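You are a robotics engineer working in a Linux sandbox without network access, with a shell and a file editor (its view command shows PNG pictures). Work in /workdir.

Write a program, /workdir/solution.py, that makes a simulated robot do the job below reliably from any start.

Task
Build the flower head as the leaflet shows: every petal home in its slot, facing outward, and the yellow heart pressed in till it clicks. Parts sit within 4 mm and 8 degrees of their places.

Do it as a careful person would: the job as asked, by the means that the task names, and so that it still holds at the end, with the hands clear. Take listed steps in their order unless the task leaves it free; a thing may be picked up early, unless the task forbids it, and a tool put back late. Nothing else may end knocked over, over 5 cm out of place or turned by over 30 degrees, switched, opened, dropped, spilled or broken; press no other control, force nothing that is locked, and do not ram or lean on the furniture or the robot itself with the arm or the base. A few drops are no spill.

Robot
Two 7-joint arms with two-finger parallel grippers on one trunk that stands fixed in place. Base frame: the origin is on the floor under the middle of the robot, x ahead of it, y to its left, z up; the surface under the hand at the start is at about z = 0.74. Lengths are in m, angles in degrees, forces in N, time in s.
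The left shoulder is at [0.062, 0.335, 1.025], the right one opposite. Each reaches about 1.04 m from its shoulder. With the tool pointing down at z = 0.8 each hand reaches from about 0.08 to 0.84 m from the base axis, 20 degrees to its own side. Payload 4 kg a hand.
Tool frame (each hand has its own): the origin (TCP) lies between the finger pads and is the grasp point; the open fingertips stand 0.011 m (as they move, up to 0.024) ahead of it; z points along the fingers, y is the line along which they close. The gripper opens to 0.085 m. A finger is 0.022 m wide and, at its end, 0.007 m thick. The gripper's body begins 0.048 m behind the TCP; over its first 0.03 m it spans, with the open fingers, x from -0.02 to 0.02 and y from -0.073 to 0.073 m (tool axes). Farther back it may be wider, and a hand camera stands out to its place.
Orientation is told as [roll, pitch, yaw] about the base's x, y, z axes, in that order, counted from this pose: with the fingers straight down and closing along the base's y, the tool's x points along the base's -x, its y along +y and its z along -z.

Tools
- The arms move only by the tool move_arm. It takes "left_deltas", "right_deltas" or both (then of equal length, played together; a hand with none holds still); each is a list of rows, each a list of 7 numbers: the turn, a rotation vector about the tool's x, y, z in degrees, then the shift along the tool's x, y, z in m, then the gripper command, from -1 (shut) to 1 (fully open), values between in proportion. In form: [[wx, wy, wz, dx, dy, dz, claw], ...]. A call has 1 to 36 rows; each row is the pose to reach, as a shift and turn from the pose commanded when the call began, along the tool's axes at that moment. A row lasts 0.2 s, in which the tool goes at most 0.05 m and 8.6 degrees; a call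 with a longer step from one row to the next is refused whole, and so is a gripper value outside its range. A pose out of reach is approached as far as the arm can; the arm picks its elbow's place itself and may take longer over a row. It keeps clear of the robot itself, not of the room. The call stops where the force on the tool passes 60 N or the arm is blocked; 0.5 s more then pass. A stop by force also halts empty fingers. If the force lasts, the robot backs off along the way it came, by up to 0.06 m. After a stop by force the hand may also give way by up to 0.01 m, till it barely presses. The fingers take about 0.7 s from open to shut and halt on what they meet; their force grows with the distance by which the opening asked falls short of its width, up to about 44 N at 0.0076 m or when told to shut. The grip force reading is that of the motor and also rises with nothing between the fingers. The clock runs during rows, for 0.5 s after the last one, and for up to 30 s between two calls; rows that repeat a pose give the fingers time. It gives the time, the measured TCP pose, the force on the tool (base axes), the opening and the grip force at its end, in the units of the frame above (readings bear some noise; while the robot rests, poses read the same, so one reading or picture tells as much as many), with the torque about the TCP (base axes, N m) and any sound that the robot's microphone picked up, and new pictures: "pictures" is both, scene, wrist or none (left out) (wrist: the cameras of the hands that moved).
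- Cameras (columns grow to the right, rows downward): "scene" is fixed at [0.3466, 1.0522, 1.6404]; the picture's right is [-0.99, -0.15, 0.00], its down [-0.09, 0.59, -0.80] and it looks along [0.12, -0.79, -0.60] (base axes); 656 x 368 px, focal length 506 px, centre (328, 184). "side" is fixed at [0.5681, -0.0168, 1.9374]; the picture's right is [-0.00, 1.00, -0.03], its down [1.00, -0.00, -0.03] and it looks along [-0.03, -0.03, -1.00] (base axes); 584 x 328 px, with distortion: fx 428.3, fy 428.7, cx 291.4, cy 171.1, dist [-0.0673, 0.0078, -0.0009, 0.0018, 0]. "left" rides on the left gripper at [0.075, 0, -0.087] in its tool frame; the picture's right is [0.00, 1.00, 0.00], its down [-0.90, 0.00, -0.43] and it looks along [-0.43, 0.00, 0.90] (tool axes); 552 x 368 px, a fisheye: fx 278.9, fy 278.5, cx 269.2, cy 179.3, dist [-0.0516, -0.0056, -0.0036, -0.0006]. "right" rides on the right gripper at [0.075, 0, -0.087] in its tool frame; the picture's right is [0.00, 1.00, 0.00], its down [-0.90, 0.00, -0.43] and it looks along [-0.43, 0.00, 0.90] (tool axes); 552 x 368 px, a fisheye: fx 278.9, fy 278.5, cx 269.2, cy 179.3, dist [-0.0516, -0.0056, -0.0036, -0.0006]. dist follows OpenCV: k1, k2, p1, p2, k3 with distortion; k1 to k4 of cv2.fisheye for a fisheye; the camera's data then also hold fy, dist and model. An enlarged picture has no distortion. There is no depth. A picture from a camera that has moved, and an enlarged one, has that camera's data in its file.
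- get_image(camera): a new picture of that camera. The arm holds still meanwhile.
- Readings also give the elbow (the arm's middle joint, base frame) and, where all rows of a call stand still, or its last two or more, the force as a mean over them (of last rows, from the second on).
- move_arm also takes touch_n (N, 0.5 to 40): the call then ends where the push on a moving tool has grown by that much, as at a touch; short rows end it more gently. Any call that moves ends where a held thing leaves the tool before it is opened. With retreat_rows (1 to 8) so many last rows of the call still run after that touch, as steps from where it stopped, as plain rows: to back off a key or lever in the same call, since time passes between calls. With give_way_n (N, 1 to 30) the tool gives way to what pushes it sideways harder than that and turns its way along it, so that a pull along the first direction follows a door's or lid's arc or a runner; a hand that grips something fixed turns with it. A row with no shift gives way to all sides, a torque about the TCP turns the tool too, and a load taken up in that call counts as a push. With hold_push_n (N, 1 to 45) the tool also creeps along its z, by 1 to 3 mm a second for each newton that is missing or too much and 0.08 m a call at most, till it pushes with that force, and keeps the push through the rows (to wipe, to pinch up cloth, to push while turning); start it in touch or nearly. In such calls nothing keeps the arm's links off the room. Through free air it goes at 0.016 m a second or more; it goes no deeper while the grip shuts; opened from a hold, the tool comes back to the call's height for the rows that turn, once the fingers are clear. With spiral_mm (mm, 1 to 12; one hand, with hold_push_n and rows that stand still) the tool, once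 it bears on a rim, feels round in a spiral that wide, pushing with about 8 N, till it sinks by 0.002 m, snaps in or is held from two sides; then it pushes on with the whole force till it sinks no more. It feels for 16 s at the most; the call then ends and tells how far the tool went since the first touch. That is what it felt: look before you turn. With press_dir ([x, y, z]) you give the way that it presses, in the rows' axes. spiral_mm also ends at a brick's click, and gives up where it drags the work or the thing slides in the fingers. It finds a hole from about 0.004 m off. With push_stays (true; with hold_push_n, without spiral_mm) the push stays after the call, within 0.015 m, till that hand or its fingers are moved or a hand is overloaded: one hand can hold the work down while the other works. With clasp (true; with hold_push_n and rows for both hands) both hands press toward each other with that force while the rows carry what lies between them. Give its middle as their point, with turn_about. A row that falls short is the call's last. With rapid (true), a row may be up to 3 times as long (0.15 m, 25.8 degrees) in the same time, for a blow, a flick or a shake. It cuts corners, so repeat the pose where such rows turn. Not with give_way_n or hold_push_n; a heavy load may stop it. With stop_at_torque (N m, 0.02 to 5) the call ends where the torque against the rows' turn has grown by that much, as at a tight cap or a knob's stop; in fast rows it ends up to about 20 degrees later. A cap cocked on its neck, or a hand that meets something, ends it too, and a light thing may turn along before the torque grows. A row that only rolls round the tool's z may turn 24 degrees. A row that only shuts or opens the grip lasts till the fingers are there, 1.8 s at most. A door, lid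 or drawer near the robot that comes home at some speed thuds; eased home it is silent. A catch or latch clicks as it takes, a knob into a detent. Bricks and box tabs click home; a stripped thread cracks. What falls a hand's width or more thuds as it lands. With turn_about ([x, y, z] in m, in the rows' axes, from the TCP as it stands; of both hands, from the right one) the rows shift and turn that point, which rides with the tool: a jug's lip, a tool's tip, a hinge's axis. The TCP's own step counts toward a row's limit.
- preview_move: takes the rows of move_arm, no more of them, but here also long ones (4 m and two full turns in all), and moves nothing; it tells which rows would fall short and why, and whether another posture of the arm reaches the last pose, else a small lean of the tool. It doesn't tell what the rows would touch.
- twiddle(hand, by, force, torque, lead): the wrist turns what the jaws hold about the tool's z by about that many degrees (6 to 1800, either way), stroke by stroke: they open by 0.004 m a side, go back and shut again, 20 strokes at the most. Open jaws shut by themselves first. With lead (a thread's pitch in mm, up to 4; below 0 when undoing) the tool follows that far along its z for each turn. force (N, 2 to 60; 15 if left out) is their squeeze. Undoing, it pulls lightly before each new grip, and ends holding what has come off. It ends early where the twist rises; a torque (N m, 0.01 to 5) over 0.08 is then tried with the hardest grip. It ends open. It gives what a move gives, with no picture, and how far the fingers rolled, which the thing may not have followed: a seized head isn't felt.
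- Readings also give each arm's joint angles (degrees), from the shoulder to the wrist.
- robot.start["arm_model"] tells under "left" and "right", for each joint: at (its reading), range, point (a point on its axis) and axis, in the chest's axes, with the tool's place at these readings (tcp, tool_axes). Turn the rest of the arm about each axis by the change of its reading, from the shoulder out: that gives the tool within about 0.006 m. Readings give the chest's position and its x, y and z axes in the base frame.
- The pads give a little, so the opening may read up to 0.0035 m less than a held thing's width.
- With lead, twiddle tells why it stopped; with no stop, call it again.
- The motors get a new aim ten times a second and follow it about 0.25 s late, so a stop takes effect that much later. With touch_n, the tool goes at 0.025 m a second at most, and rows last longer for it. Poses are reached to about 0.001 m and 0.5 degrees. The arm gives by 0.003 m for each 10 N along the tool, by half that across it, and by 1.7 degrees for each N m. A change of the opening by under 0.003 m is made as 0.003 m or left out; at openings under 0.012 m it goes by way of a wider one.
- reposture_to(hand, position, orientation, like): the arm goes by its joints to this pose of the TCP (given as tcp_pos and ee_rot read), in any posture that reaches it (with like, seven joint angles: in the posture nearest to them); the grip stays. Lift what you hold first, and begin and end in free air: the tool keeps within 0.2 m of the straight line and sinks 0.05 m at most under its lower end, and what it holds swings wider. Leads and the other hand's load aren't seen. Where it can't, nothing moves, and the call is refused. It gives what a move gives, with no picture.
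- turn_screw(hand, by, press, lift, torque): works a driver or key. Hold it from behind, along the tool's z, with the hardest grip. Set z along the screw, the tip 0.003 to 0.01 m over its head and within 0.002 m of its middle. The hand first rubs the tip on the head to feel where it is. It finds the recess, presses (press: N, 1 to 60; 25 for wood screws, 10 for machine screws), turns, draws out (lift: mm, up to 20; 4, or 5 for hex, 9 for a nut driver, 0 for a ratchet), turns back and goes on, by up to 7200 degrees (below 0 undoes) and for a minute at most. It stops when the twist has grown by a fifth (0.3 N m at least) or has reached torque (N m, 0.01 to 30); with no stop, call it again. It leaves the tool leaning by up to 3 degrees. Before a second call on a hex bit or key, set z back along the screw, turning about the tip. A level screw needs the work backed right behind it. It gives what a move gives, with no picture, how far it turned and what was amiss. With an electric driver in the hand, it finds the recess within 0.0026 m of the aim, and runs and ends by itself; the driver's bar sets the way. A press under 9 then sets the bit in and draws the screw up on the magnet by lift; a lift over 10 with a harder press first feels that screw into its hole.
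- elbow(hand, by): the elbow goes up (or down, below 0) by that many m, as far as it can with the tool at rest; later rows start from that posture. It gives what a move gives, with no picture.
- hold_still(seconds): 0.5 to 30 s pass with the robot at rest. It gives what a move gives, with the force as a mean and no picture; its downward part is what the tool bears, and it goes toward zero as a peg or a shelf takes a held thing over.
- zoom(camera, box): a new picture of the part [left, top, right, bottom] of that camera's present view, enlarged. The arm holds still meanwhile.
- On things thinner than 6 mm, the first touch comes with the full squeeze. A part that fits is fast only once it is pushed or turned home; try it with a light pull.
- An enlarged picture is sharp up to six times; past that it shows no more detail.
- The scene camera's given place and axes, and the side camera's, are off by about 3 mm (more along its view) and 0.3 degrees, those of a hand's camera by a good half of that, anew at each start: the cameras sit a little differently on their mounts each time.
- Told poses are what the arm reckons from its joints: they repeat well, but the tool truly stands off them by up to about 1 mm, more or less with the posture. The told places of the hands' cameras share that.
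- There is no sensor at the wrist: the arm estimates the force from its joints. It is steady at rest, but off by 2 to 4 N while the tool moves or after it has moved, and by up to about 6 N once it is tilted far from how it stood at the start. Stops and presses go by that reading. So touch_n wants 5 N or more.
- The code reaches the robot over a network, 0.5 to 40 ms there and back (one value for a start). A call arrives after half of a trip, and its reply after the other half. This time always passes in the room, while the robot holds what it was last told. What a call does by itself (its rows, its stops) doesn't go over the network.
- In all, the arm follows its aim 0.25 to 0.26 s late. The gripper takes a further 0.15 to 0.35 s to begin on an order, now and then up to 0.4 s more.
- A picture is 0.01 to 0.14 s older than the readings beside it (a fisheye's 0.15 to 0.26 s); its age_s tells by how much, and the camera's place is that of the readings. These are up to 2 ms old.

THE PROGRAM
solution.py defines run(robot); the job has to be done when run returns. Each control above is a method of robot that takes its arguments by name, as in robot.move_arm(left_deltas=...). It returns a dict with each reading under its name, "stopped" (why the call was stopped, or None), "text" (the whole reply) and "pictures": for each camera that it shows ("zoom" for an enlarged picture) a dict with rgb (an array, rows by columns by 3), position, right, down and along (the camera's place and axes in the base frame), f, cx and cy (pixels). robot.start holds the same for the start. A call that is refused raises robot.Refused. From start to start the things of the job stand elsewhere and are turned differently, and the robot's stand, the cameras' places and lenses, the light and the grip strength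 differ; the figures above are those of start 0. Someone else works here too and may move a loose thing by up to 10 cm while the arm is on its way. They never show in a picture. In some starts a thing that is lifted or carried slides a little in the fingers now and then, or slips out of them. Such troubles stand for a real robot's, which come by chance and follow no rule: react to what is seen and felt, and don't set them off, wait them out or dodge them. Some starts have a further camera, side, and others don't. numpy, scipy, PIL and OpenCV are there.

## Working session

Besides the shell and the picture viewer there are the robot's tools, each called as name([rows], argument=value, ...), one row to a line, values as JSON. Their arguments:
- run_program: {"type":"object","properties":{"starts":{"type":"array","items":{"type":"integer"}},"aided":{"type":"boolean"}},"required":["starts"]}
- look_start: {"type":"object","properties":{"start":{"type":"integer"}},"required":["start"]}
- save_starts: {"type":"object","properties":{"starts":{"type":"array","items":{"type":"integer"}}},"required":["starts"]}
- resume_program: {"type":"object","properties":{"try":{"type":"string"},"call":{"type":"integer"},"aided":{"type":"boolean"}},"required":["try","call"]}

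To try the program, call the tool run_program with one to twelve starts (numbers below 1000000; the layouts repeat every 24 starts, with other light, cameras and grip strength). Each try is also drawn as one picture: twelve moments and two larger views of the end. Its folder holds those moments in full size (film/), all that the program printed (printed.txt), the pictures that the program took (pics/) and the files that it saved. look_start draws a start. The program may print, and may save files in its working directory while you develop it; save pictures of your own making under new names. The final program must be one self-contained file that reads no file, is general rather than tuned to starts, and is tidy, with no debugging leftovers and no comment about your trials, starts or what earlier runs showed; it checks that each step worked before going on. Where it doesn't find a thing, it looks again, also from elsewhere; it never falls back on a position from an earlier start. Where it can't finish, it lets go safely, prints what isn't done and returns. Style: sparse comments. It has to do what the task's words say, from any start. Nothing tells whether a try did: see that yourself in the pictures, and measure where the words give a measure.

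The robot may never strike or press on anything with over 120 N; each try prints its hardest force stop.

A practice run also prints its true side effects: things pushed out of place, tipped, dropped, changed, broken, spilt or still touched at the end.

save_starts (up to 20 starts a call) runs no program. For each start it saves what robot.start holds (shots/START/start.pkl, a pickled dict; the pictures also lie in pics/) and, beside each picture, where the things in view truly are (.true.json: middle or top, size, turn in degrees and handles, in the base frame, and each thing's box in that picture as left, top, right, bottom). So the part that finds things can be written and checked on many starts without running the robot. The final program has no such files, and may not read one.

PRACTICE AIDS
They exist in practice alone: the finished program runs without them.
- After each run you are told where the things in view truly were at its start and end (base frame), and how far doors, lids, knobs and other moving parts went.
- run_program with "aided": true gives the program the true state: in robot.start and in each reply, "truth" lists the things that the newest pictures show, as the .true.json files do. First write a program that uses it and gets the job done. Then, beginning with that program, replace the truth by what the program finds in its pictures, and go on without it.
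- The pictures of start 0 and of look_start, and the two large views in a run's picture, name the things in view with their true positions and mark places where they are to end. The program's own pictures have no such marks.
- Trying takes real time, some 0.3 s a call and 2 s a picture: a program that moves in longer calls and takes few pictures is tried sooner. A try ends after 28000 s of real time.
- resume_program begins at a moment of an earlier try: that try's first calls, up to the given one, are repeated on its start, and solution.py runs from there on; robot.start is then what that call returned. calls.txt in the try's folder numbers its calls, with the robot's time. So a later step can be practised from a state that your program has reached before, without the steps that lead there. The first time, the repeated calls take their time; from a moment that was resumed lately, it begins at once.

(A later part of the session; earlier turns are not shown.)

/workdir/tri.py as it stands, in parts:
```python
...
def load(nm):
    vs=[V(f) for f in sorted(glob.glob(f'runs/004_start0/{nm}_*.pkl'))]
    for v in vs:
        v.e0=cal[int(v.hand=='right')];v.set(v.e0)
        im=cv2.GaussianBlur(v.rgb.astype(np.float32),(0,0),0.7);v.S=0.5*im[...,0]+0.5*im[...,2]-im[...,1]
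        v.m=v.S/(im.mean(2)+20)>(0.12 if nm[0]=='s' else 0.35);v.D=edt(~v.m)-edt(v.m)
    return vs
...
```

```bash
cd /workdir && ls -la && ls runs shots && cat lib0.py && cat vis0.py
```

```text
total 140
drwxr-xr-x  8 agent agent 4096 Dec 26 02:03 .
drwxr-xr-x 22 root  root  4096 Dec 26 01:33 ..
drwxr-xr-x  2 agent agent 4096 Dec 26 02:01 __pycache__
-rw-r--r--  1 agent agent 5240 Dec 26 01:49 big_tri.npy
-rw-r--r--  1 agent agent  224 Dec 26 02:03 cal0.npy
-rw-r--r--  1 agent agent 2939 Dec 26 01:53 fitheart.py
-rw-r--r--  1 agent agent 2801 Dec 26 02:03 fithub.py
-rw-r--r--  1 agent agent 2993 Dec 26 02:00 fithub2.py
-rw-r--r--  1 agent agent 6358 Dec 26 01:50 fitpet.py
-rw-r--r--  1 agent agent 7575 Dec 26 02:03 fitpet2.py
-rw-r--r--  1 agent agent 1950 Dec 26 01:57 grip0.py
-rw-r--r--  1 agent agent 1232 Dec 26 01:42 kin0.py
-rw-r--r--  1 agent agent 6446 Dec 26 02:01 lib0.py
-rw-r--r--  1 agent agent 4880 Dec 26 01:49 med_tri.npy
-rw-r--r--  1 agent agent 4255 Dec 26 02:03 model_big.pkl
-rw-r--r--  1 agent agent 4015 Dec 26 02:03 model_med.pkl
-rw-r--r--  1 agent agent 3390 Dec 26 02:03 model_sm.pkl
-rw-r--r--  1 agent agent  598 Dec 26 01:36 mont.py
drwxr-xr-x  2 agent agent 4096 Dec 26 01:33 pics
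drwxr-xr-x  8 agent agent 4096 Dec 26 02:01 runs
drwxr-xr-x 14 agent agent 4096 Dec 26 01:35 shots
-rw-r--r--  1 agent agent 4136 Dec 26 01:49 sm_tri.npy
-rw-r--r--  1 agent agent 1029 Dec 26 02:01 solution.py
drwxr-xr-x  3 agent agent 4096 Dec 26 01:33 start0
-rw-r--r--  1 agent agent  429 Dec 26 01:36 tr.py
-rw-r--r--  1 agent agent 1775 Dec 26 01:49 tri.py
drwxr-xr-x  2 agent agent 4096 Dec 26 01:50 v
-rw-r--r--  1 agent agent 1723 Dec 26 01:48 vis0.py
runs:
002_start0
003_start0
004_start0
005_start0
006_start0
007_start0

shots:
0
1
10
11
2
3
4
5
6
7
8
9
import numpy as np, cv2, pickle, time
from scipy.spatial.transform import Rotation as Rot
R0=np.diag([-1.,1,-1])
def rpy2R(r): return Rot.from_euler('xyz',r,degrees=True).as_matrix()@R0
def R2rpy(R): return Rot.from_matrix(R@R0.T).as_euler('xyz',degrees=True)
class B:
    def __init__(s,robot):
        s.r=robot; s.last=robot.start; s.g={'left':1,'right':1}; s.n=0
    def pose(s,h): return np.array(s.last[h+'_tcp_pos']),rpy2R(s.last[h+'_ee_rot'])
    def go(s,h,p,R,g=None,step=0.04,astep=8,**kw):
        if g is not None: s.g[h]=g
        p0,Ra=s.pose(h)
        d=Ra.T@(np.array(p)-p0); w=Rot.from_matrix(Ra.T@R).as_rotvec(degrees=True)
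        n=int(max(1,np.ceil(np.linalg.norm(d)/step),np.ceil(np.linalg.norm(w)/astep)))
        rows=[[*(w*k/n),*(d*k/n),s.g[h]] for k in range(1,min(n,36)+1)]
        s.last=s.r.move_arm(**{h+'_deltas':[[float(x) for x in r] for r in rows]},**kw)
        if s.last['stopped']: print('STOP',s.last['stopped'])
        if n>36: s.go(h,p,R,g,step,astep,**kw)
        return s.last
    def save(s,name,pic):
        pickle.dump(pic,open(name+'.pkl','wb')); cv2.imwrite(name+'.png',pic['rgb'][...,::-1])
    def img(s,c,name):
        r=s.r.get_image(camera=c); s.save(name,r['pictures'][c]); return r
    def zoom(s,c,box,name):
        r=s.r.zoom(camera=c,box=[float(x) for x in box]); s.save(name,r['pictures']['zoom']); return r
def proj(c,P):
    d=np.atleast_2d(P)-c['position']; x=d@c['right'];y=d@c['down'];z=d@c['along']
    if c.get('model')=='fisheye':
        r=np.hypot(x,y);th=np.arctan2(r,z);k=c['dist'];t=th*(1+k[0]*th**2+k[1]*th**4+k[2]*th**6+k[3]*th**8)
        return np.c_[c['cx']+c['f']*t*x/np.maximum(r,1e-9),c['cy']+c['fy']*t*y/np.maximum(r,1e-9)]
    x=x/z;y=y/z
    if 'dist' in c:
        k=c['dist'];r2=x*x+y*y;q=1+k[0]*r2+k[1]*r2*r2+k[4]*r2**3
        x,y=x*q+2*k[2]*x*y+k[3]*(r2+2*x*x),y*q+k[2]*(r2+2*y*y)+2*k[3]*x*y
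    return np.c_[c['cx']+c['f']*x,c['cy']+c.get('fy',c['f'])*y]
def camR(along,downhint):
    a=np.array(along,float);a/=np.linalg.norm(a)
    d=np.array(downhint,float);d-=a*(d@a);d/=np.linalg.norm(d)
    r=np.cross(d,a)
    C=np.array([[0,1,0],[-0.9032,0,-0.4293],[-0.4293,0,0.9032]]).T
    return np.c_[r,d,a]@C.T
def campose(target,along,dist,downhint):
    R=camR(along,downhint);a=np.array(along,float);a/=np.linalg.norm(a)
    return np.array(target)-a*dist-R@np.array([0.075,0,-0.087]),R
def toolpose(target,rpy,dist,off=25.4):
    """tool pose with the target seen at 'off' degrees from tool z (toward the fingers)"""
    R=rpy2R(rpy); a=R@np.array([-np.sin(np.radians(off)),0,np.cos(np.radians(off))])
    return np.array(target)-a*dist-R@np.array([0.075,0,-0.087]),R
def zbox(c,P,w,h=None):
    h=h or w
    u=proj(c,np.array(P))[0]
    x=min(max(u[0]-w/2,0),552-w);y=min(max(u[1]-h/2,0),368-h)
    return [x,y,x+w,y+h]
L1,L2,L3=0.4208,0.3143,0.3095
LO=np.array([-175,-126,-175,2,-175,-117,-175.]);HI=np.array([175,126,175,145,175,117,175.])
def zyz(R):
    return np.stack([np.arctan2(R[:,1,2],R[:,0,2]),np.arccos(np.clip(R[:,2,2],-1,1)),np.arctan2(R[:,2,1],-R[:,2,0])],1)
def wrap(a): return (a+180)%360-180
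def ik(h,p,R):
    s=1 if h=='left' else -1
    S=np.array([0.06,0.33*s,1.025]);W=p-L3*R[:,2];d=np.linalg.norm(W-S)
    if not 0.25<d<L1+L2-0.004: return np.zeros((0,7)),np.zeros((0,3))
    u=(W-S)/d;a=(d*d+L1*L1-L2*L2)/(2*d);r=np.sqrt(L1*L1-a*a)
    up=np.array([0,0,1.])-u*u[2];up/=np.linalg.norm(up);sd=np.cross(up,u)*s
    psi=np.radians(np.arange(-90,91,5))
    E=S+a*u+r*(np.outer(np.cos(psi),up)+np.outer(np.sin(psi),sd))
    z=(E-S)/L1;z2=(W-E)/L2;y=np.cross(z,z2);y/=np.linalg.norm(y,axis=1)[:,None]
    Ru=np.stack([np.cross(y,z),y,z],2);Rf=np.stack([np.cross(y,z2),y,z2],2)
    A=np.degrees(zyz(Ru));C=np.degrees(zyz(Rf.transpose(0,2,1)@R@np.diag([-1.,-1,1])))
    q4=np.degrees(np.arccos((z*z2).sum(1)))[:,None]
    fl=lambda X:X*[1,-1,1]+[180,0,180]
    Q=np.concatenate([np.c_[a_,q4,c_] for a_ in (A,fl(A)) for c_ in (C,fl(C))])
    return wrap(Q*[-s,1,s,1,s,1,s]),np.tile(E,(4,1))
def best_q(h,p,R,q0=None):
    Q,E=ik(h,p,R)
    if not len(Q): return None,1e9
    m=np.minimum(Q-LO,HI-Q)
    c=(np.maximum(0,25-m)**2).sum(1)/100+np.maximum(0,1.25-E[:,2])*30+np.maximum(0,20-np.abs(Q[:,[1,5]])).sum(1)/10+(Q[:,1]<0)*1+(Q[:,5]<0)*2+np.abs(Q[:,2])/100
    if q0 is not None: c+=np.abs(Q-q0).max(1)/200
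    c[(m.min(1)<6)|(E[:,2]<1.0)]=1e9
    i=c.argmin();return Q[i],c[i]
def _repo(s,h,p,R):
    q,c=best_q(h,np.array(p),R,np.array(s.last[h+'_joint angles']))
    s.last=s.r.reposture_to(hand=h,position=[float(x) for x in p],orientation=[float(x) for x in R2rpy(R)],like=[float(x) for x in q])
    0 and print('repo',np.round(q),c,s.last[h+'_joint angles'],np.round((s.pose(h)[0]-p)*1000,1),s.last['time_s'],s.last['stopped'])
    return s.last
B.repo=_repo
def _view(s,h,t,az,tilt,dist,name,size,off=8,zmin=0.87,roll=None):
    a=-np.array([np.sin(np.radians(tilt))*np.cos(np.radians(az)),np.sin(np.radians(tilt))*np.sin(np.radians(az)),np.cos(np.radians(tilt))])
    best=None
    for ro in (range(0,360,15) if roll is None else [roll]):
        Ra=Rot.align_vectors([a],[[0,0,-1]])[0]*Rot.from_euler('z',ro,degrees=True)*Rot.from_euler('y',off,degrees=True)
        R=Ra.as_matrix()@R0
        p=np.array(t)-a*dist-R@[0.075,0,-0.087]
        pts=p+np.array([[x,y,z] for x in (-.03,.03) for y in (-.07,.07) for z in (0.02,-0.3)]+[[.1,0,-.08]])@R.T
        if pts[:,2].min()<zmin or (pts[:,0]>0.76).any() and pts[pts[:,0]>0.76,2].min()<1.0 and pts[:,1].min()<0.22 and pts[:,1].max()>-0.25: continue
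        q,c=best_q(h,p,R); q2,c2=best_q(h,p+[0,0,max(0,0.98-p[2])],R)
        c+=c2
        if best is None or c<best[0]: best=(c,p,R)
    if best is None or best[0]>1e8: print('no view',name);return
    c,p,R=best
    p0,Ra=s.pose(h)
    if p0[2]<0.97: s.go(h,[p0[0],p0[1],0.98],Ra)
    try: s.repo(h,p+[0,0,max(0,0.98-p[2])],R)
    except s.r.Refused as e: print('refused',name,e);return
    s.go(h,p,R); s.last=s.r.hold_still(seconds=0.5)
    0 and print(name,s.last[h+'_joint angles'],np.round((s.pose(h)[0]-p)*1000,1))
    p,R=s.pose(h)
    C=R@np.array([[0,1,0],[-0.9032,0,-0.4293],[-0.4293,0,0.9032]]).T
    c=dict(s.r.start['pictures'][h]);c.update(position=p+R@[0.075,0,-0.087],right=C[:,0],down=C[:,1],along=C[:,2])
    r=s.r.zoom(camera=h,box=[float(x) for x in zbox(c,t,279*size/dist)])
    pic=r['pictures']['zoom'];pic['tcp']=(p,R);pic['hand']=h;pic['q']=s.last[h+'_joint angles'];s.save(name,pic)
B.view=_view
import numpy as np,cv2,pickle,glob
from scipy.spatial.transform import Rotation as Rot
from scipy.optimize import least_squares
from scipy.ndimage import map_coordinates,gaussian_filter1d
np.set_printoptions(precision=3,suppress=True,linewidth=170)
def rv(w): return cv2.Rodrigues(np.asarray(w,float))[0]
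class V:
    def __init__(s,f):
        p=pickle.load(open(f,'rb'));s.name=f.split('/')[-1][:-4];s.p=p
        s.rgb=p['rgb'];s.C0=np.array(p['position']);A=np.c_[p['right'],p['down'],p['along']]
        u,_,vt=np.linalg.svd(A);s.A0=u@vt;s.f=p['f'];s.c=np.array([p['cx'],p['cy']])-0.5;s.hand=p.get('hand');s.set(np.zeros(6))
    def set(s,e):
        s.C=s.C0+s.A0@e[:3];s.A=s.A0@rv(e[3:])
    def proj(s,X):
        d=(X-s.C)@s.A;return d[...,:2]/d[...,2:]*s.f+s.c
    def ray(s,u):
        d=np.c_[(np.atleast_2d(u)-s.c)/s.f,np.ones(len(np.atleast_2d(u)))]@s.A.T;return d/np.linalg.norm(d,axis=1)[:,None]
    def plane(s,u,z):
        d=s.ray(u);return s.C+d*((z-s.C[2])/d[:,2])[:,None]
def find_edges(S,u,n,rng,thr):
    """S falls along n at the edge; returns offset,contrast"""
    t=np.arange(-rng-3,rng+3.01,0.5)
    P=u[:,None]+t[None,:,None]*n[:,None]
    v=cv2.remap(S,P[...,0].astype(np.float32),P[...,1].astype(np.float32),cv2.INTER_LINEAR,borderMode=cv2.BORDER_REPLICATE)
    g=-gaussian_filter1d(v,2,axis=1,order=1)*2
    w=np.exp(-0.5*(t/(rng+1))**2);w[:6]=0;w[-6:]=0
    pk=np.zeros_like(g);pk[:,1:-1]=(g[:,1:-1]>=g[:,2:])&(g[:,1:-1]>g[:,:-2])
    k=np.clip((g*w*pk).argmax(1),1,len(t)-2);i=np.arange(len(u))
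    a,b,c=g[i,k-1],g[i,k],g[i,k+1]
    o=t[k]+0.5*np.clip(0.5*(a-c)/np.minimum(a-2*b+c,-1e-9),-1,1)
    ok=(b>thr)&(pk[i,k]>0)&(u>3).all(1)&(u<np.array(S.shape[::-1])-4).all(1)
    return o,ok
```

```bash
cd /workdir && cat fithub.py && cat fitpet2.py && cat fitheart.py && cat grip0.py && cat tr.py && cat mont.py
```

```text
from vis0 import *
vs=[V(f) for f in sorted(glob.glob('runs/004_start0/hub*.pkl'))]
for v in vs:
    im=v.rgb.astype(np.float32);v.S=im[...,1]-0.5*im[...,0]-0.5*im[...,2]
v=[v for v in vs if v.name=='hubL_r180'][0]
m=(v.rgb[...,1]<60).astype(np.uint8);n,l,st,ce=cv2.connectedComponentsWithStats(m)
for i in range(1,n):
    if st[i,4]>200:
        P=v.plane(ce[i],0.83)[0]-[0.575,-0.05,0];print(round(np.hypot(*P[:2])*1000,1),round(np.degrees(np.arctan2(P[1],P[0])),1),end='; ')
print()
def model(x):
    # x: cx,cy,yaw, 3*(r,z,w,t,phase), holer
    X=[];N=[];T=[]
    for k,nn in enumerate((7,6,5)):
        r,z,w,t,ph=x[3+5*k:8+5*k]
        for j in range(nn):
            a=x[2]+(ph if k else 0)+2*np.pi*j/nn;er=np.array([np.cos(a),np.sin(a),0]);et=np.array([-np.sin(a),np.cos(a),0]);c=er*r+[x[0],x[1],z]
            for s in (-1,1):
                for q in np.linspace(-.8,.8,6): X.append(c+s*er*t/2+q*et*w/2);N.append(-s*er);T.append(et)
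                for q in np.linspace(-.6,.6,3): X.append(c+s*et*w/2+q*er*t/2);N.append(-s*et);T.append(er)
    for a in np.linspace(0,2*np.pi,24,endpoint=False):
        er=np.array([np.cos(a),np.sin(a),0]);X.append(er*x[18]+[x[0],x[1],x[14]]);N.append(-er);T.append([-er[1],er[0],0])
    return np.array(X),np.array(N),np.array(T)
x=np.r_[0.575,-0.05,np.pi,0.058,0.824,0.018,0.009,0,0.041,0.830,0.016,0.009,np.pi/6,0.024,0.836,0.013,0.009,0,0.006,np.zeros(12),np.zeros(6*len(vs))]
def setc(x,pv):
    for i,v in enumerate(vs): v.set(x[19:25]*(v.hand=='left')+x[25:31]*(v.hand=='right')+pv*x[31+6*i:37+6*i])
for it,(rng,pv) in enumerate([(12,0),(8,0),(5,0),(3,0),(2,0),(2,1),(2,1),(2,1)]):
    setc(x,pv);X,N,T=model(x);M=[]
    for v in vs:
        u=v.proj(X);t=v.proj(X+T*1e-4)-u;n=np.c_[t[:,1],-t[:,0]];n/=np.linalg.norm(n,axis=1)[:,None]
        n*=np.sign(((v.proj(X+N*1e-4)-u)*n).sum(1))[:,None]
        o,ok=find_edges(v.S,u,n,rng,5);M.append((ok,(u+o[:,None]*n)[ok],n[ok]))
    def res(x):
        setc(x,pv);X=model(x)[0]
        return np.concatenate([((v.proj(X[ok])-e)*n).sum(1) for v,(ok,e,n) in zip(vs,M)]+[x[19:31]/np.tile([.002]*3+[.003]*3,2),x[31:]/np.tile([.0004]*3+[.001]*3,len(vs))*1.0,[x[7],(x[3]-.058)*1e7,(x[8]-.041)*1e7,(x[13]-.024)*1e7]])
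    r=least_squares(res,x if pv else x,loss='soft_l1',f_scale=0.5,x_scale=1e-3,max_nfev=8) if pv else least_squares(lambda y:res(np.r_[y,x[31:]]),x[:31],loss='soft_l1',f_scale=0.5,x_scale=1e-3,max_nfev=10)
    x[:len(r.x)]=r.x;print(it,np.median(np.abs(r.fun)),len(r.fun))
    if it in(7,):
        print(x[:3]*[1000,1000,57.3]);print(x[3:18].reshape(3,5)*[1000,1000,1000,1000,57.296],x[18]*1000);print(x[19:31].reshape(2,6)*[1000,1000,1000,57.3,57.3,57.3])
for i,v in enumerate(vs[:0]): print(v.name,x[31+6*i:37+6*i]*[1000,1000,1000,57.3,57.3,57.3])
np.save('cal0.npy',x[19:31].reshape(2,6))
from tri import *
import sys,json
def solid(levels):
    """levels: (z,hx,hy). returns quads, edge samples (X,T,N1,N2)"""
    R=[np.array([[hx,hy,z],[-hx,hy,z],[-hx,-hy,z],[hx,-hy,z]]) for z,hx,hy in levels]
    return np.concatenate(R)
def solid_edges(Vv):
    n=len(Vv)//4;E=[];F=[];c=Vv.mean(0)
    def nrm(a,b,d):
        v=np.cross(Vv[b]-Vv[a],Vv[d]-Vv[a]);v/=np.linalg.norm(v);return v*np.sign(v@(Vv[a]-c))
    side=[[nrm(4*l+i,4*l+(i+1)%4,4*l+4+i) for i in range(4)] for l in range(n-1)]
    for l in range(n):
        for i in range(4):
            E.append((4*l+i,4*l+(i+1)%4,side[l-1][i] if l else np.array([0,0,-1.]),side[l][i] if l<n-1 else np.array([0,0,1.])))
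            if l<n-1: E.append((4*l+i,4*l+4+i,side[l][i],side[l][i-1]))
    return E
def build(d,B):
    tb,wb,hb,tt,wt,lt,tl,tx,ty=d
    return np.concatenate([solid([(0,tb/2,wb/2),(hb,tb/2,wb/2)]),solid([(-lt,tt/2-tx,wt/2-ty),(-lt+tl,tt/2,wt/2),(0,tt/2,wt/2)]),B])
def samples(Vv,nB):
    I=[];N1=[];N2=[]
    for off,n in ((0,8),(8,12)):
        for a,b,n1,n2 in solid_edges(Vv[off:off+n]):
            L=np.linalg.norm(Vv[off+a]-Vv[off+b]);k=max(1,int(L/0.8))
            for t in (np.arange(k)+.5)/k:
                if L<3 or 0.6<t*L<L-.6: I.append((off+a,off+b,t));N1.append(n1);N2.append(n2)
    for i in range(nB-1):
        for t in (.17,.5,.83): I.append((20+i,21+i,t));N1.append([0,0,0]);N2.append([0,0,0])
    I=np.array(I);return I[:,0].astype(int),I[:,1].astype(int),I[:,2:],np.array(N1),np.array(N2)
def mask(v,W,ctr):
    m=np.zeros(v.S.shape,np.uint8);u=np.round(v.proj(W)*16).astype(np.int32);uc=np.round(v.proj(ctr)*16).astype(np.int32)
    for s in (u[:8],u[8:20]): cv2.fillConvexPoly(m,cv2.convexHull(s),1,shift=4)
    b=u[20:]
    for i in range(len(b)): cv2.fillConvexPoly(m,np.array([b[i-1],b[i],uc]),1,shift=4)
    return m
def run(nm,insts,d0,root):
    P=(np.load(nm+'_tri.npy')-insts[0][1][:3])@rv(insts[0][1][3:])*1000
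    k=np.where(P[:,0]>6.5)[0];brk=np.argmax(np.diff(np.r_[k,k[0]+len(P)]))+1;P=P[np.roll(k,-brk)]
    from scipy.ndimage import median_filter
    P[:,2]=gaussian_filter1d(median_filter(P[:,2],5,mode='nearest'),1,mode='nearest')
    ap=cv2.approxPolyDP(P[:,:2].astype(np.float32)[:,None],0.6,False)[:,0];idx=[int(np.argmin(np.linalg.norm(P[:,:2]-a,axis=1))) for a in ap]
    s=np.r_[0,np.cumsum(np.linalg.norm(np.diff(P,axis=0),axis=1))];ss=[]
    for a,b in zip(idx[:-1],idx[1:]):
        n=int(np.ceil((s[b]-s[a])/(4.0 if P[a,0]>.55*P[:,0].max() else 6)));ss+=list(np.linspace(s[a],s[b],n+1)[:-1])
    ss.append(s[-1]);B=np.stack([np.interp(ss,s,P[:,i]) for i in range(3)],1);nB=len(B);B0=B.copy()
    tan=np.gradient(B0,axis=0);tan/=np.linalg.norm(tan,axis=1)[:,None]
    vs=[]
    for i,(n_,p) in enumerate(insts):
        for v in load(n_): v.i=i;vs.append(v)
    x=np.r_[d0,np.concatenate([np.array(p)*1000 for _,p in insts]),np.zeros(6*len(vs)),B.ravel()];o1=9+6*len(insts);o2=o1+6*len(vs)
    def state(x):
        Vv=build(x[:9],x[o2:].reshape(-1,3))
        for j,v in enumerate(vs): v.set(v.e0+x[o1+6*j:o1+6*j+6]/1000)
        return Vv,[Vv/1000@rv(x[12+6*i:15+6*i]/1000).T+x[9+6*i:12+6*i]/1000 for i in range(len(insts))]
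    for it,rng in enumerate([20,16,12,10,8,6,5,4,3,3,2,2]):
        Vv,Ws=state(x);a,b,t,N1,N2=samples(Vv,nB);M=[]
        for v in vs:
            W=Ws[v.i];R=rv(x[12+6*v.i:15+6*v.i]/1000);ctr=W[20:].mean(0)+R@root/1000;X=W[a]*(1-t)+W[b]*t;u=v.proj(X);tt=v.proj(W[b])-v.proj(W[a]);n=np.c_[tt[:,1],-tt[:,0]];n/=np.linalg.norm(n,axis=1)[:,None]+1e-9
            m=mask(v,W,ctr);at=lambda q:m[np.clip(np.round(q[:,1]).astype(int),0,551),np.clip(np.round(q[:,0]).astype(int),0,551)].astype(int)
            sg=at(u-3*n)-at(u+3*n);n*=sg[:,None];e=(v.C-X)@R
            sil=((N1*e).sum(1)*(N2*e).sum(1)<=0)&(sg!=0)&(at(u+6*n)==0)
            o,ok=find_edges(v.S,u,n,rng,3);ok&=sil
            M.append((ok,(u+o[:,None]*n)[ok],n[ok]))
        free=np.ones(len(x),bool)
        if it<3: free[o2:]=False;free[:9]=False;free[9:15]=it>0
        def res(y):
            z=x.copy();z[free]=y;Vv,Ws=state(z);out=[]
            for v,(ok,e,n) in zip(vs,M):
                W=Ws[v.i];out.append(((v.proj(W[a[ok]]*(1-t[ok])+W[b[ok]]*t[ok])-e)*n).sum(1))
            dB=Vv[20:]-B0;dd=np.diff(dB,axis=0)
            return np.concatenate(out+[z[o1:o2]/np.tile([.4]*3+[1.]*3,len(vs))*.7,(z[:9]-d0)*[.3,.3,100,100,100,100,100,100,100],(dd*tan[1:]).sum(1)*.5,dd.ravel()*.25,dB.ravel()*.01])
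        y=x[free].copy();sc=max(0.5,rng/4)
        for _ in range(3):
            r=res(y);J=np.stack([(res(y+1e-3*e)-r)/1e-3 for e in np.eye(len(y))],1);nE=sum(m[0].sum() for m in M)
            w=np.ones(len(r));w[:nE]=1/(1+(r[:nE]/sc)**2);y-=np.linalg.solve(J.T@(J*w[:,None])+1e-4*np.eye(len(y)),J.T@(w*r))
        x[free]=y
    print(nm,nB,nE,'med res',np.median(np.abs(res(y)[:nE])),'dims',x[:9]);Vv,Ws=state(x);print(' bbox',Vv.min(0),Vv.max(0),np.ptp(Vv,axis=0))
    for i in range(len(insts)): print(' pose',x[9+6*i:12+6*i],Rot.from_rotvec(x[12+6*i:15+6*i]/1000).as_euler('ZYX',degrees=True))
    tip=Vv[20:][np.argmin(np.abs(Vv[20:,1])+100*(Vv[20:,0]<20))];best=[]
    for v in vs:
        g=cv2.GaussianBlur(v.rgb.astype(np.float32).sum(2),(0,0),1);v.rg=cv2.GaussianBlur(np.abs(g-cv2.GaussianBlur(g,(0,0),3)).clip(0,12),(0,0),1.5)
    tt=np.linspace(.1,.85,30)[:,None]
    for z0 in np.arange(6,16,.5):
        r0=np.array([3,0,z0]);c=tip-r0;nn=np.array([-c[2],0,c[0]])/np.linalg.norm(c)
        for b1 in np.arange(-3,12,.25):
          for b2 in np.arange(-3,3,.5):
            Q=(r0+tt*c+nn*4*tt*(1-tt)*(b1+b2*(tt-.5)))*[1,0,1];sc=0
            for v in vs:
                if v.name.split('_')[1] not in('45','135','top','180','210','150'): continue
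                u=v.proj(Q/1000@rv(x[12+6*v.i:15+6*v.i]/1000).T+x[9+6*v.i:12+6*v.i]/1000);sc+=map_coordinates(v.rg,u.T[::-1],order=1).mean()
            best.append((sc,z0,b1,b2))
    sc,z0,b1,b2=max(best);r0=np.array([3,0,z0]);c=tip-r0;nn=np.array([-c[2],0,c[0]])/np.linalg.norm(c);tt=np.array([0,.25,.5,.75])[:,None];rib=(r0+tt*c+nn*4*tt*(1-tt)*(b1+b2*(tt-.5)))*[1,0,1];print(' rib',z0,b1,b2,rib[:,[0,2]].ravel(),Vv[20],Vv[-1])
    ims=[]
    for v in vs:
        im=cv2.resize(v.rgb[...,::-1],None,fx=1,fy=1);W=Ws[v.i];u=np.round(v.proj(W)*16).astype(np.int32)
        cv2.polylines(im,[u[20:]],False,(255,255,0),1,cv2.LINE_AA,4)
        for off,n in ((0,8),(8,12)):
            for p,q,_,_ in solid_edges(Vv[off:off+n]): cv2.line(im,tuple(map(int,u[off+p])),tuple(map(int,u[off+q])),(255,0,0),1,cv2.LINE_AA,4)
        ims.append(im)
    from mont import mont
    mont(ims,4,f'v/fit_{nm}.png',0.8)
    pickle.dump(dict(d=x[:9],B=Vv[20:],x=x,rib=rib),open(f'model_{nm}.pkl','wb'))
def pose(p,yaw,pitch,roll=0): return np.r_[p,Rot.from_euler('ZYX',[yaw,pitch,roll],degrees=True).as_rotvec()]
def from_centre(c,yaw,pitch,half):
    R=Rot.from_euler('ZYX',[yaw,pitch,0],degrees=True);return np.r_[np.array(c)-R.apply(np.array(half)/1000),R.as_rotvec()]
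if __name__=='__main__':
    nm=sys.argv[1]
    if nm=='big': run('big',[('big',pose([0.4405,0.369,0.7652],-90,3)),('bigl',from_centre([0.7225,0.351,0.749],-87,25,[39,0,11]))],np.array([6,12.6,19.9,5,14,16,3,1.2,1.3]),np.array([0,0,-6.]))
    if nm=='med': run('med',[('med',pose([0.5795,-0.228,0.7652],-90,3)),('medl',from_centre([0.4505,0.021,0.751],-89,42,[32,0,20]))],np.array([6,12.6,19.9,5,12,16,3,1.2,1.3]),np.array([3,0,-4.]))
    if nm=='sm': run('sm',[('sm',pose([0.4925,-0.320,0.7652],-90,3)),('sml',from_centre([0.4035,-0.045,0.749],-163,65,[21.5,0,25.5]))],np.array([6,12.6,19.9,5,10,16,3,1.2,1.3]),np.array([4,0,-2.]))
from tri import *
from mont import mont
vs=load('heart')
for v in vs:
    im=cv2.GaussianBlur(v.rgb.astype(np.float32),(0,0),0.7);v.G=im[...,1]-im[...,0];v.Y=0.55*im[...,1]-im[...,2]
def pts(x,v,lab):
    p=x[:3]/1000;a=np.array([np.cos(x[3]/100)*np.cos(x[4]/100),np.sin(x[3]/100)*np.cos(x[4]/100),np.sin(x[4]/100)])
    rp,lp,rn,ln,rh,rh2,rt,lt=x[5:13]/1000
    e=v.C-p;e-=a*(e@a);d=np.linalg.norm(e);e/=d;s=np.cross(a,e);X=[];N=[];K=[]
    for k,(r0,z0,r1,z1) in enumerate([(rp,-lp+lt+.001,rp,-.003),(rn,.001,rn,ln-.006),(rh,ln+.001,rh2,ln+.012),(rt,-lp+.0003,rp,-lp+lt-.0003)]):
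        for t in np.linspace(0,1,12):
            r=r0+(r1-r0)*t
            for sg in(-1,1):
                n=sg*s*np.sqrt(1-(r/d)**2)+e*r/d;X.append(p+a*(z0+(z1-z0)*t)+r*n);N.append(n);K.append(k==2)
    for k,(r,z) in enumerate([(rt,-lp),(rn,0),(rh,ln)]):
        for th in np.linspace(0,2*np.pi,60,endpoint=False):
            n=np.cos(th)*e+np.sin(th)*s;X.append(p+a*z+r*n);N.append(n);K.append(2+(k==2))
    return np.array(X),np.array(N),np.array(K),a,p
x=np.r_[548,118,758,-22/57.3*100,20/57.3*100,5,14,7.5,24,16,17,4,2.]
v=[v for v in vs if v.name=='heart_top'][0]
g=np.argwhere(v.G>25)[:,::-1];y=np.argwhere((v.Y>40))[:,::-1];Pg=v.plane(g.mean(0),.76)[0];Py=v.plane(y.mean(0),.768)[0];print(Pg,Py)
d=Py-Pg;d/=np.linalg.norm(d);x[:3]=(Pg-d*.005)*1000;x[3]=np.arctan2(d[1],d[0])*100
x=np.r_[x,np.zeros(6*len(vs))];x0=x.copy()
for it,rng in enumerate([30,25,20,15,10,8,6,4,3,2,2]):
    M=[]
    for j,v in enumerate(vs):
        v.set(v.e0+x[13+6*j:19+6*j]/1000);X,N,K,a,p=pts(x,v,0);u=v.proj(X)
        T=np.where((K<2)[:,None],a,np.cross(a,N));t=v.proj(X+T*1e-4)-u;n=np.c_[t[:,1],-t[:,0]];n/=np.linalg.norm(n,axis=1)[:,None]
        e=v.C-X;sil=(K<2)|((e@-a)*(e*N).sum(1)<0)
        n*=np.sign(((v.proj(X+N*1e-4-(K>=2)[:,None]*a*1e-4)-u)*n).sum(1))[:,None]
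        o1,k1=find_edges(v.G,u,n,rng,5);o2,k2=find_edges(v.Y,u,n,rng,5);yl=(K==1)|(K==3);o=np.where(yl,o2,o1);ok=np.where(yl,k2,k1)&sil
        M.append((ok,(u+o[:,None]*n)[ok],n[ok]))
    def res(x):
        out=[]
        for j,(v,(ok,e,n)) in enumerate(zip(vs,M)):
            v.set(v.e0+x[13+6*j:19+6*j]/1000);out.append(((v.proj(pts(x,v,0)[0][ok])-e)*n).sum(1))
        return np.concatenate(out+[x[13:]/np.tile([.4]*3+[1.]*3,len(vs))*(.7 if it>3 else 10),(x[5:13]-x0[5:13])*(.3 if it>2 else 10)])
    x=least_squares(res,x,loss='cauchy',f_scale=max(.7,rng/4),max_nfev=5).x
print(x[:13],np.median(np.abs(res(x))),x[3:5]*.573)
ims=[]
for v in vs:
    im=v.rgb[...,::-1].copy();X,N,K,a,p=pts(x,v,0)
    for u in v.proj(X): cv2.circle(im,tuple(np.round(u).astype(int).tolist()),1,(255,0,0),-1)
    s=np.cross(a,v.C-p);s/=np.linalg.norm(s);e=np.cross(s,a)
    for z in (44,48,52):
        cv2.polylines(im,[v.proj(p+a*z/1000+0.019*(np.outer(np.cos(np.arange(40)/6.3),s)+np.outer(np.sin(np.arange(40)/6.3),e))).astype(np.int32)],True,(0,0,255))
    ims.append(im)
mont(ims,3,'v/a.png',0.8)
from vis0 import *
from lib0 import rpy2R
from mont import mont
cal=np.load('cal0.npy')
def boxes(w):
    """(centre, half, angle about x) in mm"""
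    s=(w/2+7.5-13.2)/57.5;c=np.sqrt(1-s*s);yj=w/2+7.5;zj=-77.5+57.5*c;tip=zj+44.5
    d=np.radians(40.1)-np.arcsin(s);k=np.array([30.6+31.5*np.cos(d)+3.7*np.sin(d),-83.5+31.5*np.sin(d)-3.7*np.cos(d)])
    bars=[((w/2+3.75,tip),(w/2+3.75,tip-38),3.75,11),((w/2+7,tip-19),(w/2+7,zj-6),6.5,8),((yj,zj+5),(13.2,-77.5),6,19.5),((yj,zj-1),(yj+23,zj-7),7,13.5),((yj+18,zj-2),k,6,13.5),(k+[5,0],(30.6,-83.5),7,13)]
    out=[]
    for sg in(1,-1):
        for a,b,r,hx in bars:
            a=np.array(a)*[sg,1];b=np.array(b)*[sg,1];e=(b-a)/np.linalg.norm(b-a)
            out.append((np.r_[0,(a+b)/2],np.array([hx,r,np.linalg.norm(b-a)/2]),np.array([[1,0,0],[0,e[1],e[0]],[0,-e[0],e[1]]])))
    I=np.eye(3);C=np.array([[0.9032,0,-0.4293],[0,1,0],[0.4293,0,0.9032]])
    out+=[(np.array([0,0,-80.]),np.array([30,42,15.]),I),(np.array([0,0,-120.]),np.array([38,38,25.]),I),(np.array([75,0,-87.])-C[:,2]*15,np.array([16,16,15.]),C),(np.array([55,0,-112.]),np.array([20,8,5.]),I),(np.array([0,0,-200.]),np.array([46,46,55.]),I)]
    return out
ims=[]
for n,w in(('g_side',13),('g_side2',13),('g_open',85)):
    v=V(f'runs/005_start0/{n}.pkl');v.set(cal[1])
    R=Rot.from_euler('z',np.degrees(np.pi+10*np.pi/7),degrees=True).as_matrix()@np.diag([-1.,1,-1]);p=np.array([0.5862,0.0025,0.9755 if w==13 else 0.9757])
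    im=cv2.resize((255*(v.rgb[...,::-1]/255)**0.55).astype(np.uint8),None,fx=1.6,fy=1.6,interpolation=cv2.INTER_CUBIC)
    for c,h,A in boxes(w):
        S=np.array([[i,j,k] for i in(-1,1) for j in(-1,1) for k in(-1,1)]);u=(v.proj((c+(S*h)@A.T)/1000@R.T+p)+.5)*1.6-.5
        for i in range(8):
            for j in range(i):
                if (S[i]!=S[j]).sum()==1: cv2.line(im,tuple(map(int,u[i]*16)),tuple(map(int,u[j]*16)),(0,255,255),1,cv2.LINE_AA,4)
    ims.append(im)
mont(ims[:2],2,'v/a.png')
import json,glob,sys
def things(s):
    T={}
    for f in glob.glob(f'shots/{s}/pics/*.true.json'):
        for t in json.load(open(f))['things']:
            T[(t['name'],tuple(t['centre']) if 'centre' in t else None)]=t
    return sorted(T.values(),key=lambda t:t['name'])
if __name__=='__main__':
  for s in sys.argv[1:]:
    print('start',s)
    for t in things(s):
        print('  ',{k:v for k,v in t.items() if k!='box'})
import sys,cv2,numpy as np,pickle
def mont(ims,cols,out,scale=1):
    h=max(i.shape[0] for i in ims);w=max(i.shape[1] for i in ims)
    rows=(len(ims)+cols-1)//cols
    M=np.zeros((rows*h,cols*w,3),np.uint8)
    for k,i in enumerate(ims):
        r,c=divmod(k,cols);M[r*h:r*h+i.shape[0],c*w:c*w+i.shape[1]]=i
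    if scale!=1: M=cv2.resize(M,None,fx=scale,fy=scale,interpolation=cv2.INTER_CUBIC if scale>1 else cv2.INTER_AREA)
    cv2.imwrite(out,M)
if __name__=='__main__':
    out=sys.argv[1];cols=int(sys.argv[2]);sc=float(sys.argv[3])
    mont([cv2.imread(f) for f in sys.argv[4:]],cols,out,sc)
```

View /workdir/start0/pics/000_side.png

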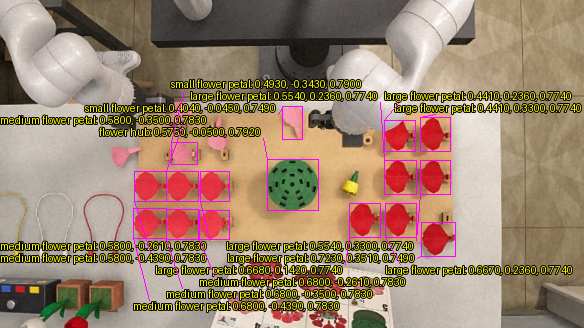

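```bash
cd /workdir && ls shots/0/pics shots/1/pics shots/2/pics && python3 -c "
import pickle
for s in range(12):
    d=pickle.load(open(f'shots/{s}/start.pkl','rb'))
    print(s,list(d['pictures']),d['left_tcp_pos'],d['left_ee_rot'],d['right_tcp_pos'],d['right_ee_rot'],d['chest position'], d['pictures']['scene']['position'])
print(list(d))
print(d['arm_model']['left'])
"; python3 mont.py v/a.png 3 1 shots/{0..11}/pics/000_scene.png 2>/dev/null || ls shots/0/pics
```

```text
shots/0/pics:
000_left.json
000_left.png
000_left.true.json
000_right.json
000_right.png
000_right.true.json
000_scene.json
000_scene.png
000_scene.true.json
000_side.json
000_side.png
000_side.true.json

shots/1/pics:
000_left.json
000_left.png
000_left.true.json
000_right.json
000_right.png
000_right.true.json
000_scene.json
000_scene.png
000_scene.true.json
000_side.json
000_side.png
000_side.true.json

shots/2/pics:
000_left.json
000_left.png
000_left.true.json
000_right.json
000_right.png
000_right.true.json
000_scene.json
000_scene.png
000_scene.true.json
000_side.json
000_side.png
000_side.true.json
0 ['scene', 'right', 'left', 'side'] [0.4553, 0.063, 1.1049] [0.0, 0.0, 0.0] [0.4173, -0.3484, 1.0745] [0.0, 0.0, 0.0] [0.0001, -0.0001, 1.0247] [0.3466 1.0522 1.6404]
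1 ['scene', 'right', 'left', 'side'] [0.4386, 0.1384, 1.1344] [-0.1, -0.1, 0.0] [0.4019, -0.2224, 1.1082] [0.0, -0.1, 0.0] [-0.0, -0.0001, 1.025] [ 0.8622 -0.3881  1.7727]
2 ['scene', 'right', 'left', 'side'] [0.4437, 0.1211, 1.0385] [-0.1, -0.1, 0.2] [0.4534, -0.2999, 1.0352] [-0.1, 0.0, 0.0] [0.0001, 0.0, 1.0248] [ 0.897  -0.5728  1.5992]
3 ['scene', 'right', 'left', 'side'] [0.4313, 0.1582, 1.109] [0.0, 0.0, 0.0] [0.4089, -0.2112, 1.1318] [0.1, -0.1, 0.0] [0.0001, -0.0, 1.0248] [ 0.2416 -0.9495  1.941 ]
4 ['scene', 'right', 'left', 'side'] [0.4482, 0.1038, 1.0863] [0.0, 0.0, 0.1] [0.4169, -0.3493, 1.0983] [0.1, -0.2, -0.2] [-0.0001, -0.0, 1.0247] [0.2832 0.6632 1.5233]
5 ['scene', 'right', 'left', 'side'] [0.435, 0.1492, 1.11] [0.0, 0.0, 0.0] [0.4351, -0.3258, 1.1047] [0.1, -0.1, 0.0] [0.0002, -0.0, 1.0249] [0.223  0.8171 1.4425]
6 ['scene', 'right', 'left', 'side'] [0.4244, 0.1752, 1.0708] [0.0, 0.0, 0.0] [0.4451, -0.1162, 1.1021] [0.0, 0.0, 0.0] [-0.0002, -0.0, 1.0247] [ 0.3077 -0.7205  1.4596]
7 ['scene', 'right', 'left', 'side'] [0.4502, 0.0941, 1.0359] [0.0, 0.0, 0.0] [0.4361, -0.324, 1.0776] [0.0, -0.1, 0.1] [-0.0, 0.0001, 1.0247] [0.8741 0.6125 1.5691]
8 ['scene', 'right', 'left', 'side'] [0.4397, 0.1358, 1.1168] [0.0, 0.0, 0.1] [0.4722, -0.2687, 1.0616] [0.0, -0.1, 0.0] [0.0, -0.0001, 1.0247] [0.3041 0.8275 1.5158]
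9 ['scene', 'right', 'left', 'side'] [0.4655, 0.2808, 1.0698] [0.0, -0.1, 0.1] [0.4544, -0.0732, 1.0958] [0.0, 0.0, 0.0] [0.0, -0.0001, 1.0247] [0.8022 0.6183 1.6858]
10 ['scene', 'right', 'left', 'side'] [0.4829, 0.2485, 1.0562] [0.1, 0.0, 0.0] [0.4124, -0.2045, 1.1253] [0.2, -0.1, 0.1] [-0.0, -0.0001, 1.0248] [ 0.0598 -0.9421  1.6303]
11 ['scene', 'right', 'left', 'side'] [0.4511, 0.0879, 1.0882] [0.0, 0.0, 0.1] [0.4157, -0.1967, 1.1145] [0.0, 0.0, 0.0] [-0.0001, -0.0001, 1.0248] [0.156  0.7466 1.524 ]
['stopped', 'text', 'time_s', 'left_tcp_pos', 'left_ee_rot', 'left_ft_force', 'left_torque', 'left_grip_width', 'left_gripper_force', 'left_joint angles', 'left_elbow', 'right_tcp_pos', 'right_ee_rot', 'right_ft_force', 'right_torque', 'right_grip_width', 'right_gripper_force', 'right_joint angles', 'right_elbow', 'chest position', 'chest axes', 'pictures', 'arm_model']
{'at': [18.17, 21.92, -20.98, 72.93, 7.67, 86.5, 141.75], 'range': [[-175.0, 175.0], [-126.0, 126.0], [-175.0, 175.0], [2.0, 145.0], [-175.0, 175.0], [-117.0, 117.0], [-175.0, 175.0]], 'point': [[0.06, 0.33, -0.1284], [0.0617, 0.3351, 0.0], [0.1383, 0.3167, 0.1952], [0.209, 0.2872, 0.3912], [0.3686, 0.1535, 0.3794], [0.4515, 0.0879, 0.3729], [0.4514, 0.0877, 0.2055]], 'axis': [[0.0, 0.0, -1.0], [0.3118, 0.9501, 0.0], [0.3546, -0.1164, 0.9277], [0.6067, 0.7836, -0.1336], [0.7842, -0.6176, -0.0609], [0.6187, 0.7856, -0.0004], [-0.0001, -0.0004, -1.0]], 'slides': [False, False, False, False, False, False, False], 'tcp': [0.4514, 0.0877, 0.0634], 'tool_axes': [[-1.0, -0.0005, 0.0001], [-0.0005, 1.0, -0.0004], [-0.0001, -0.0004, -1.0]]}
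```

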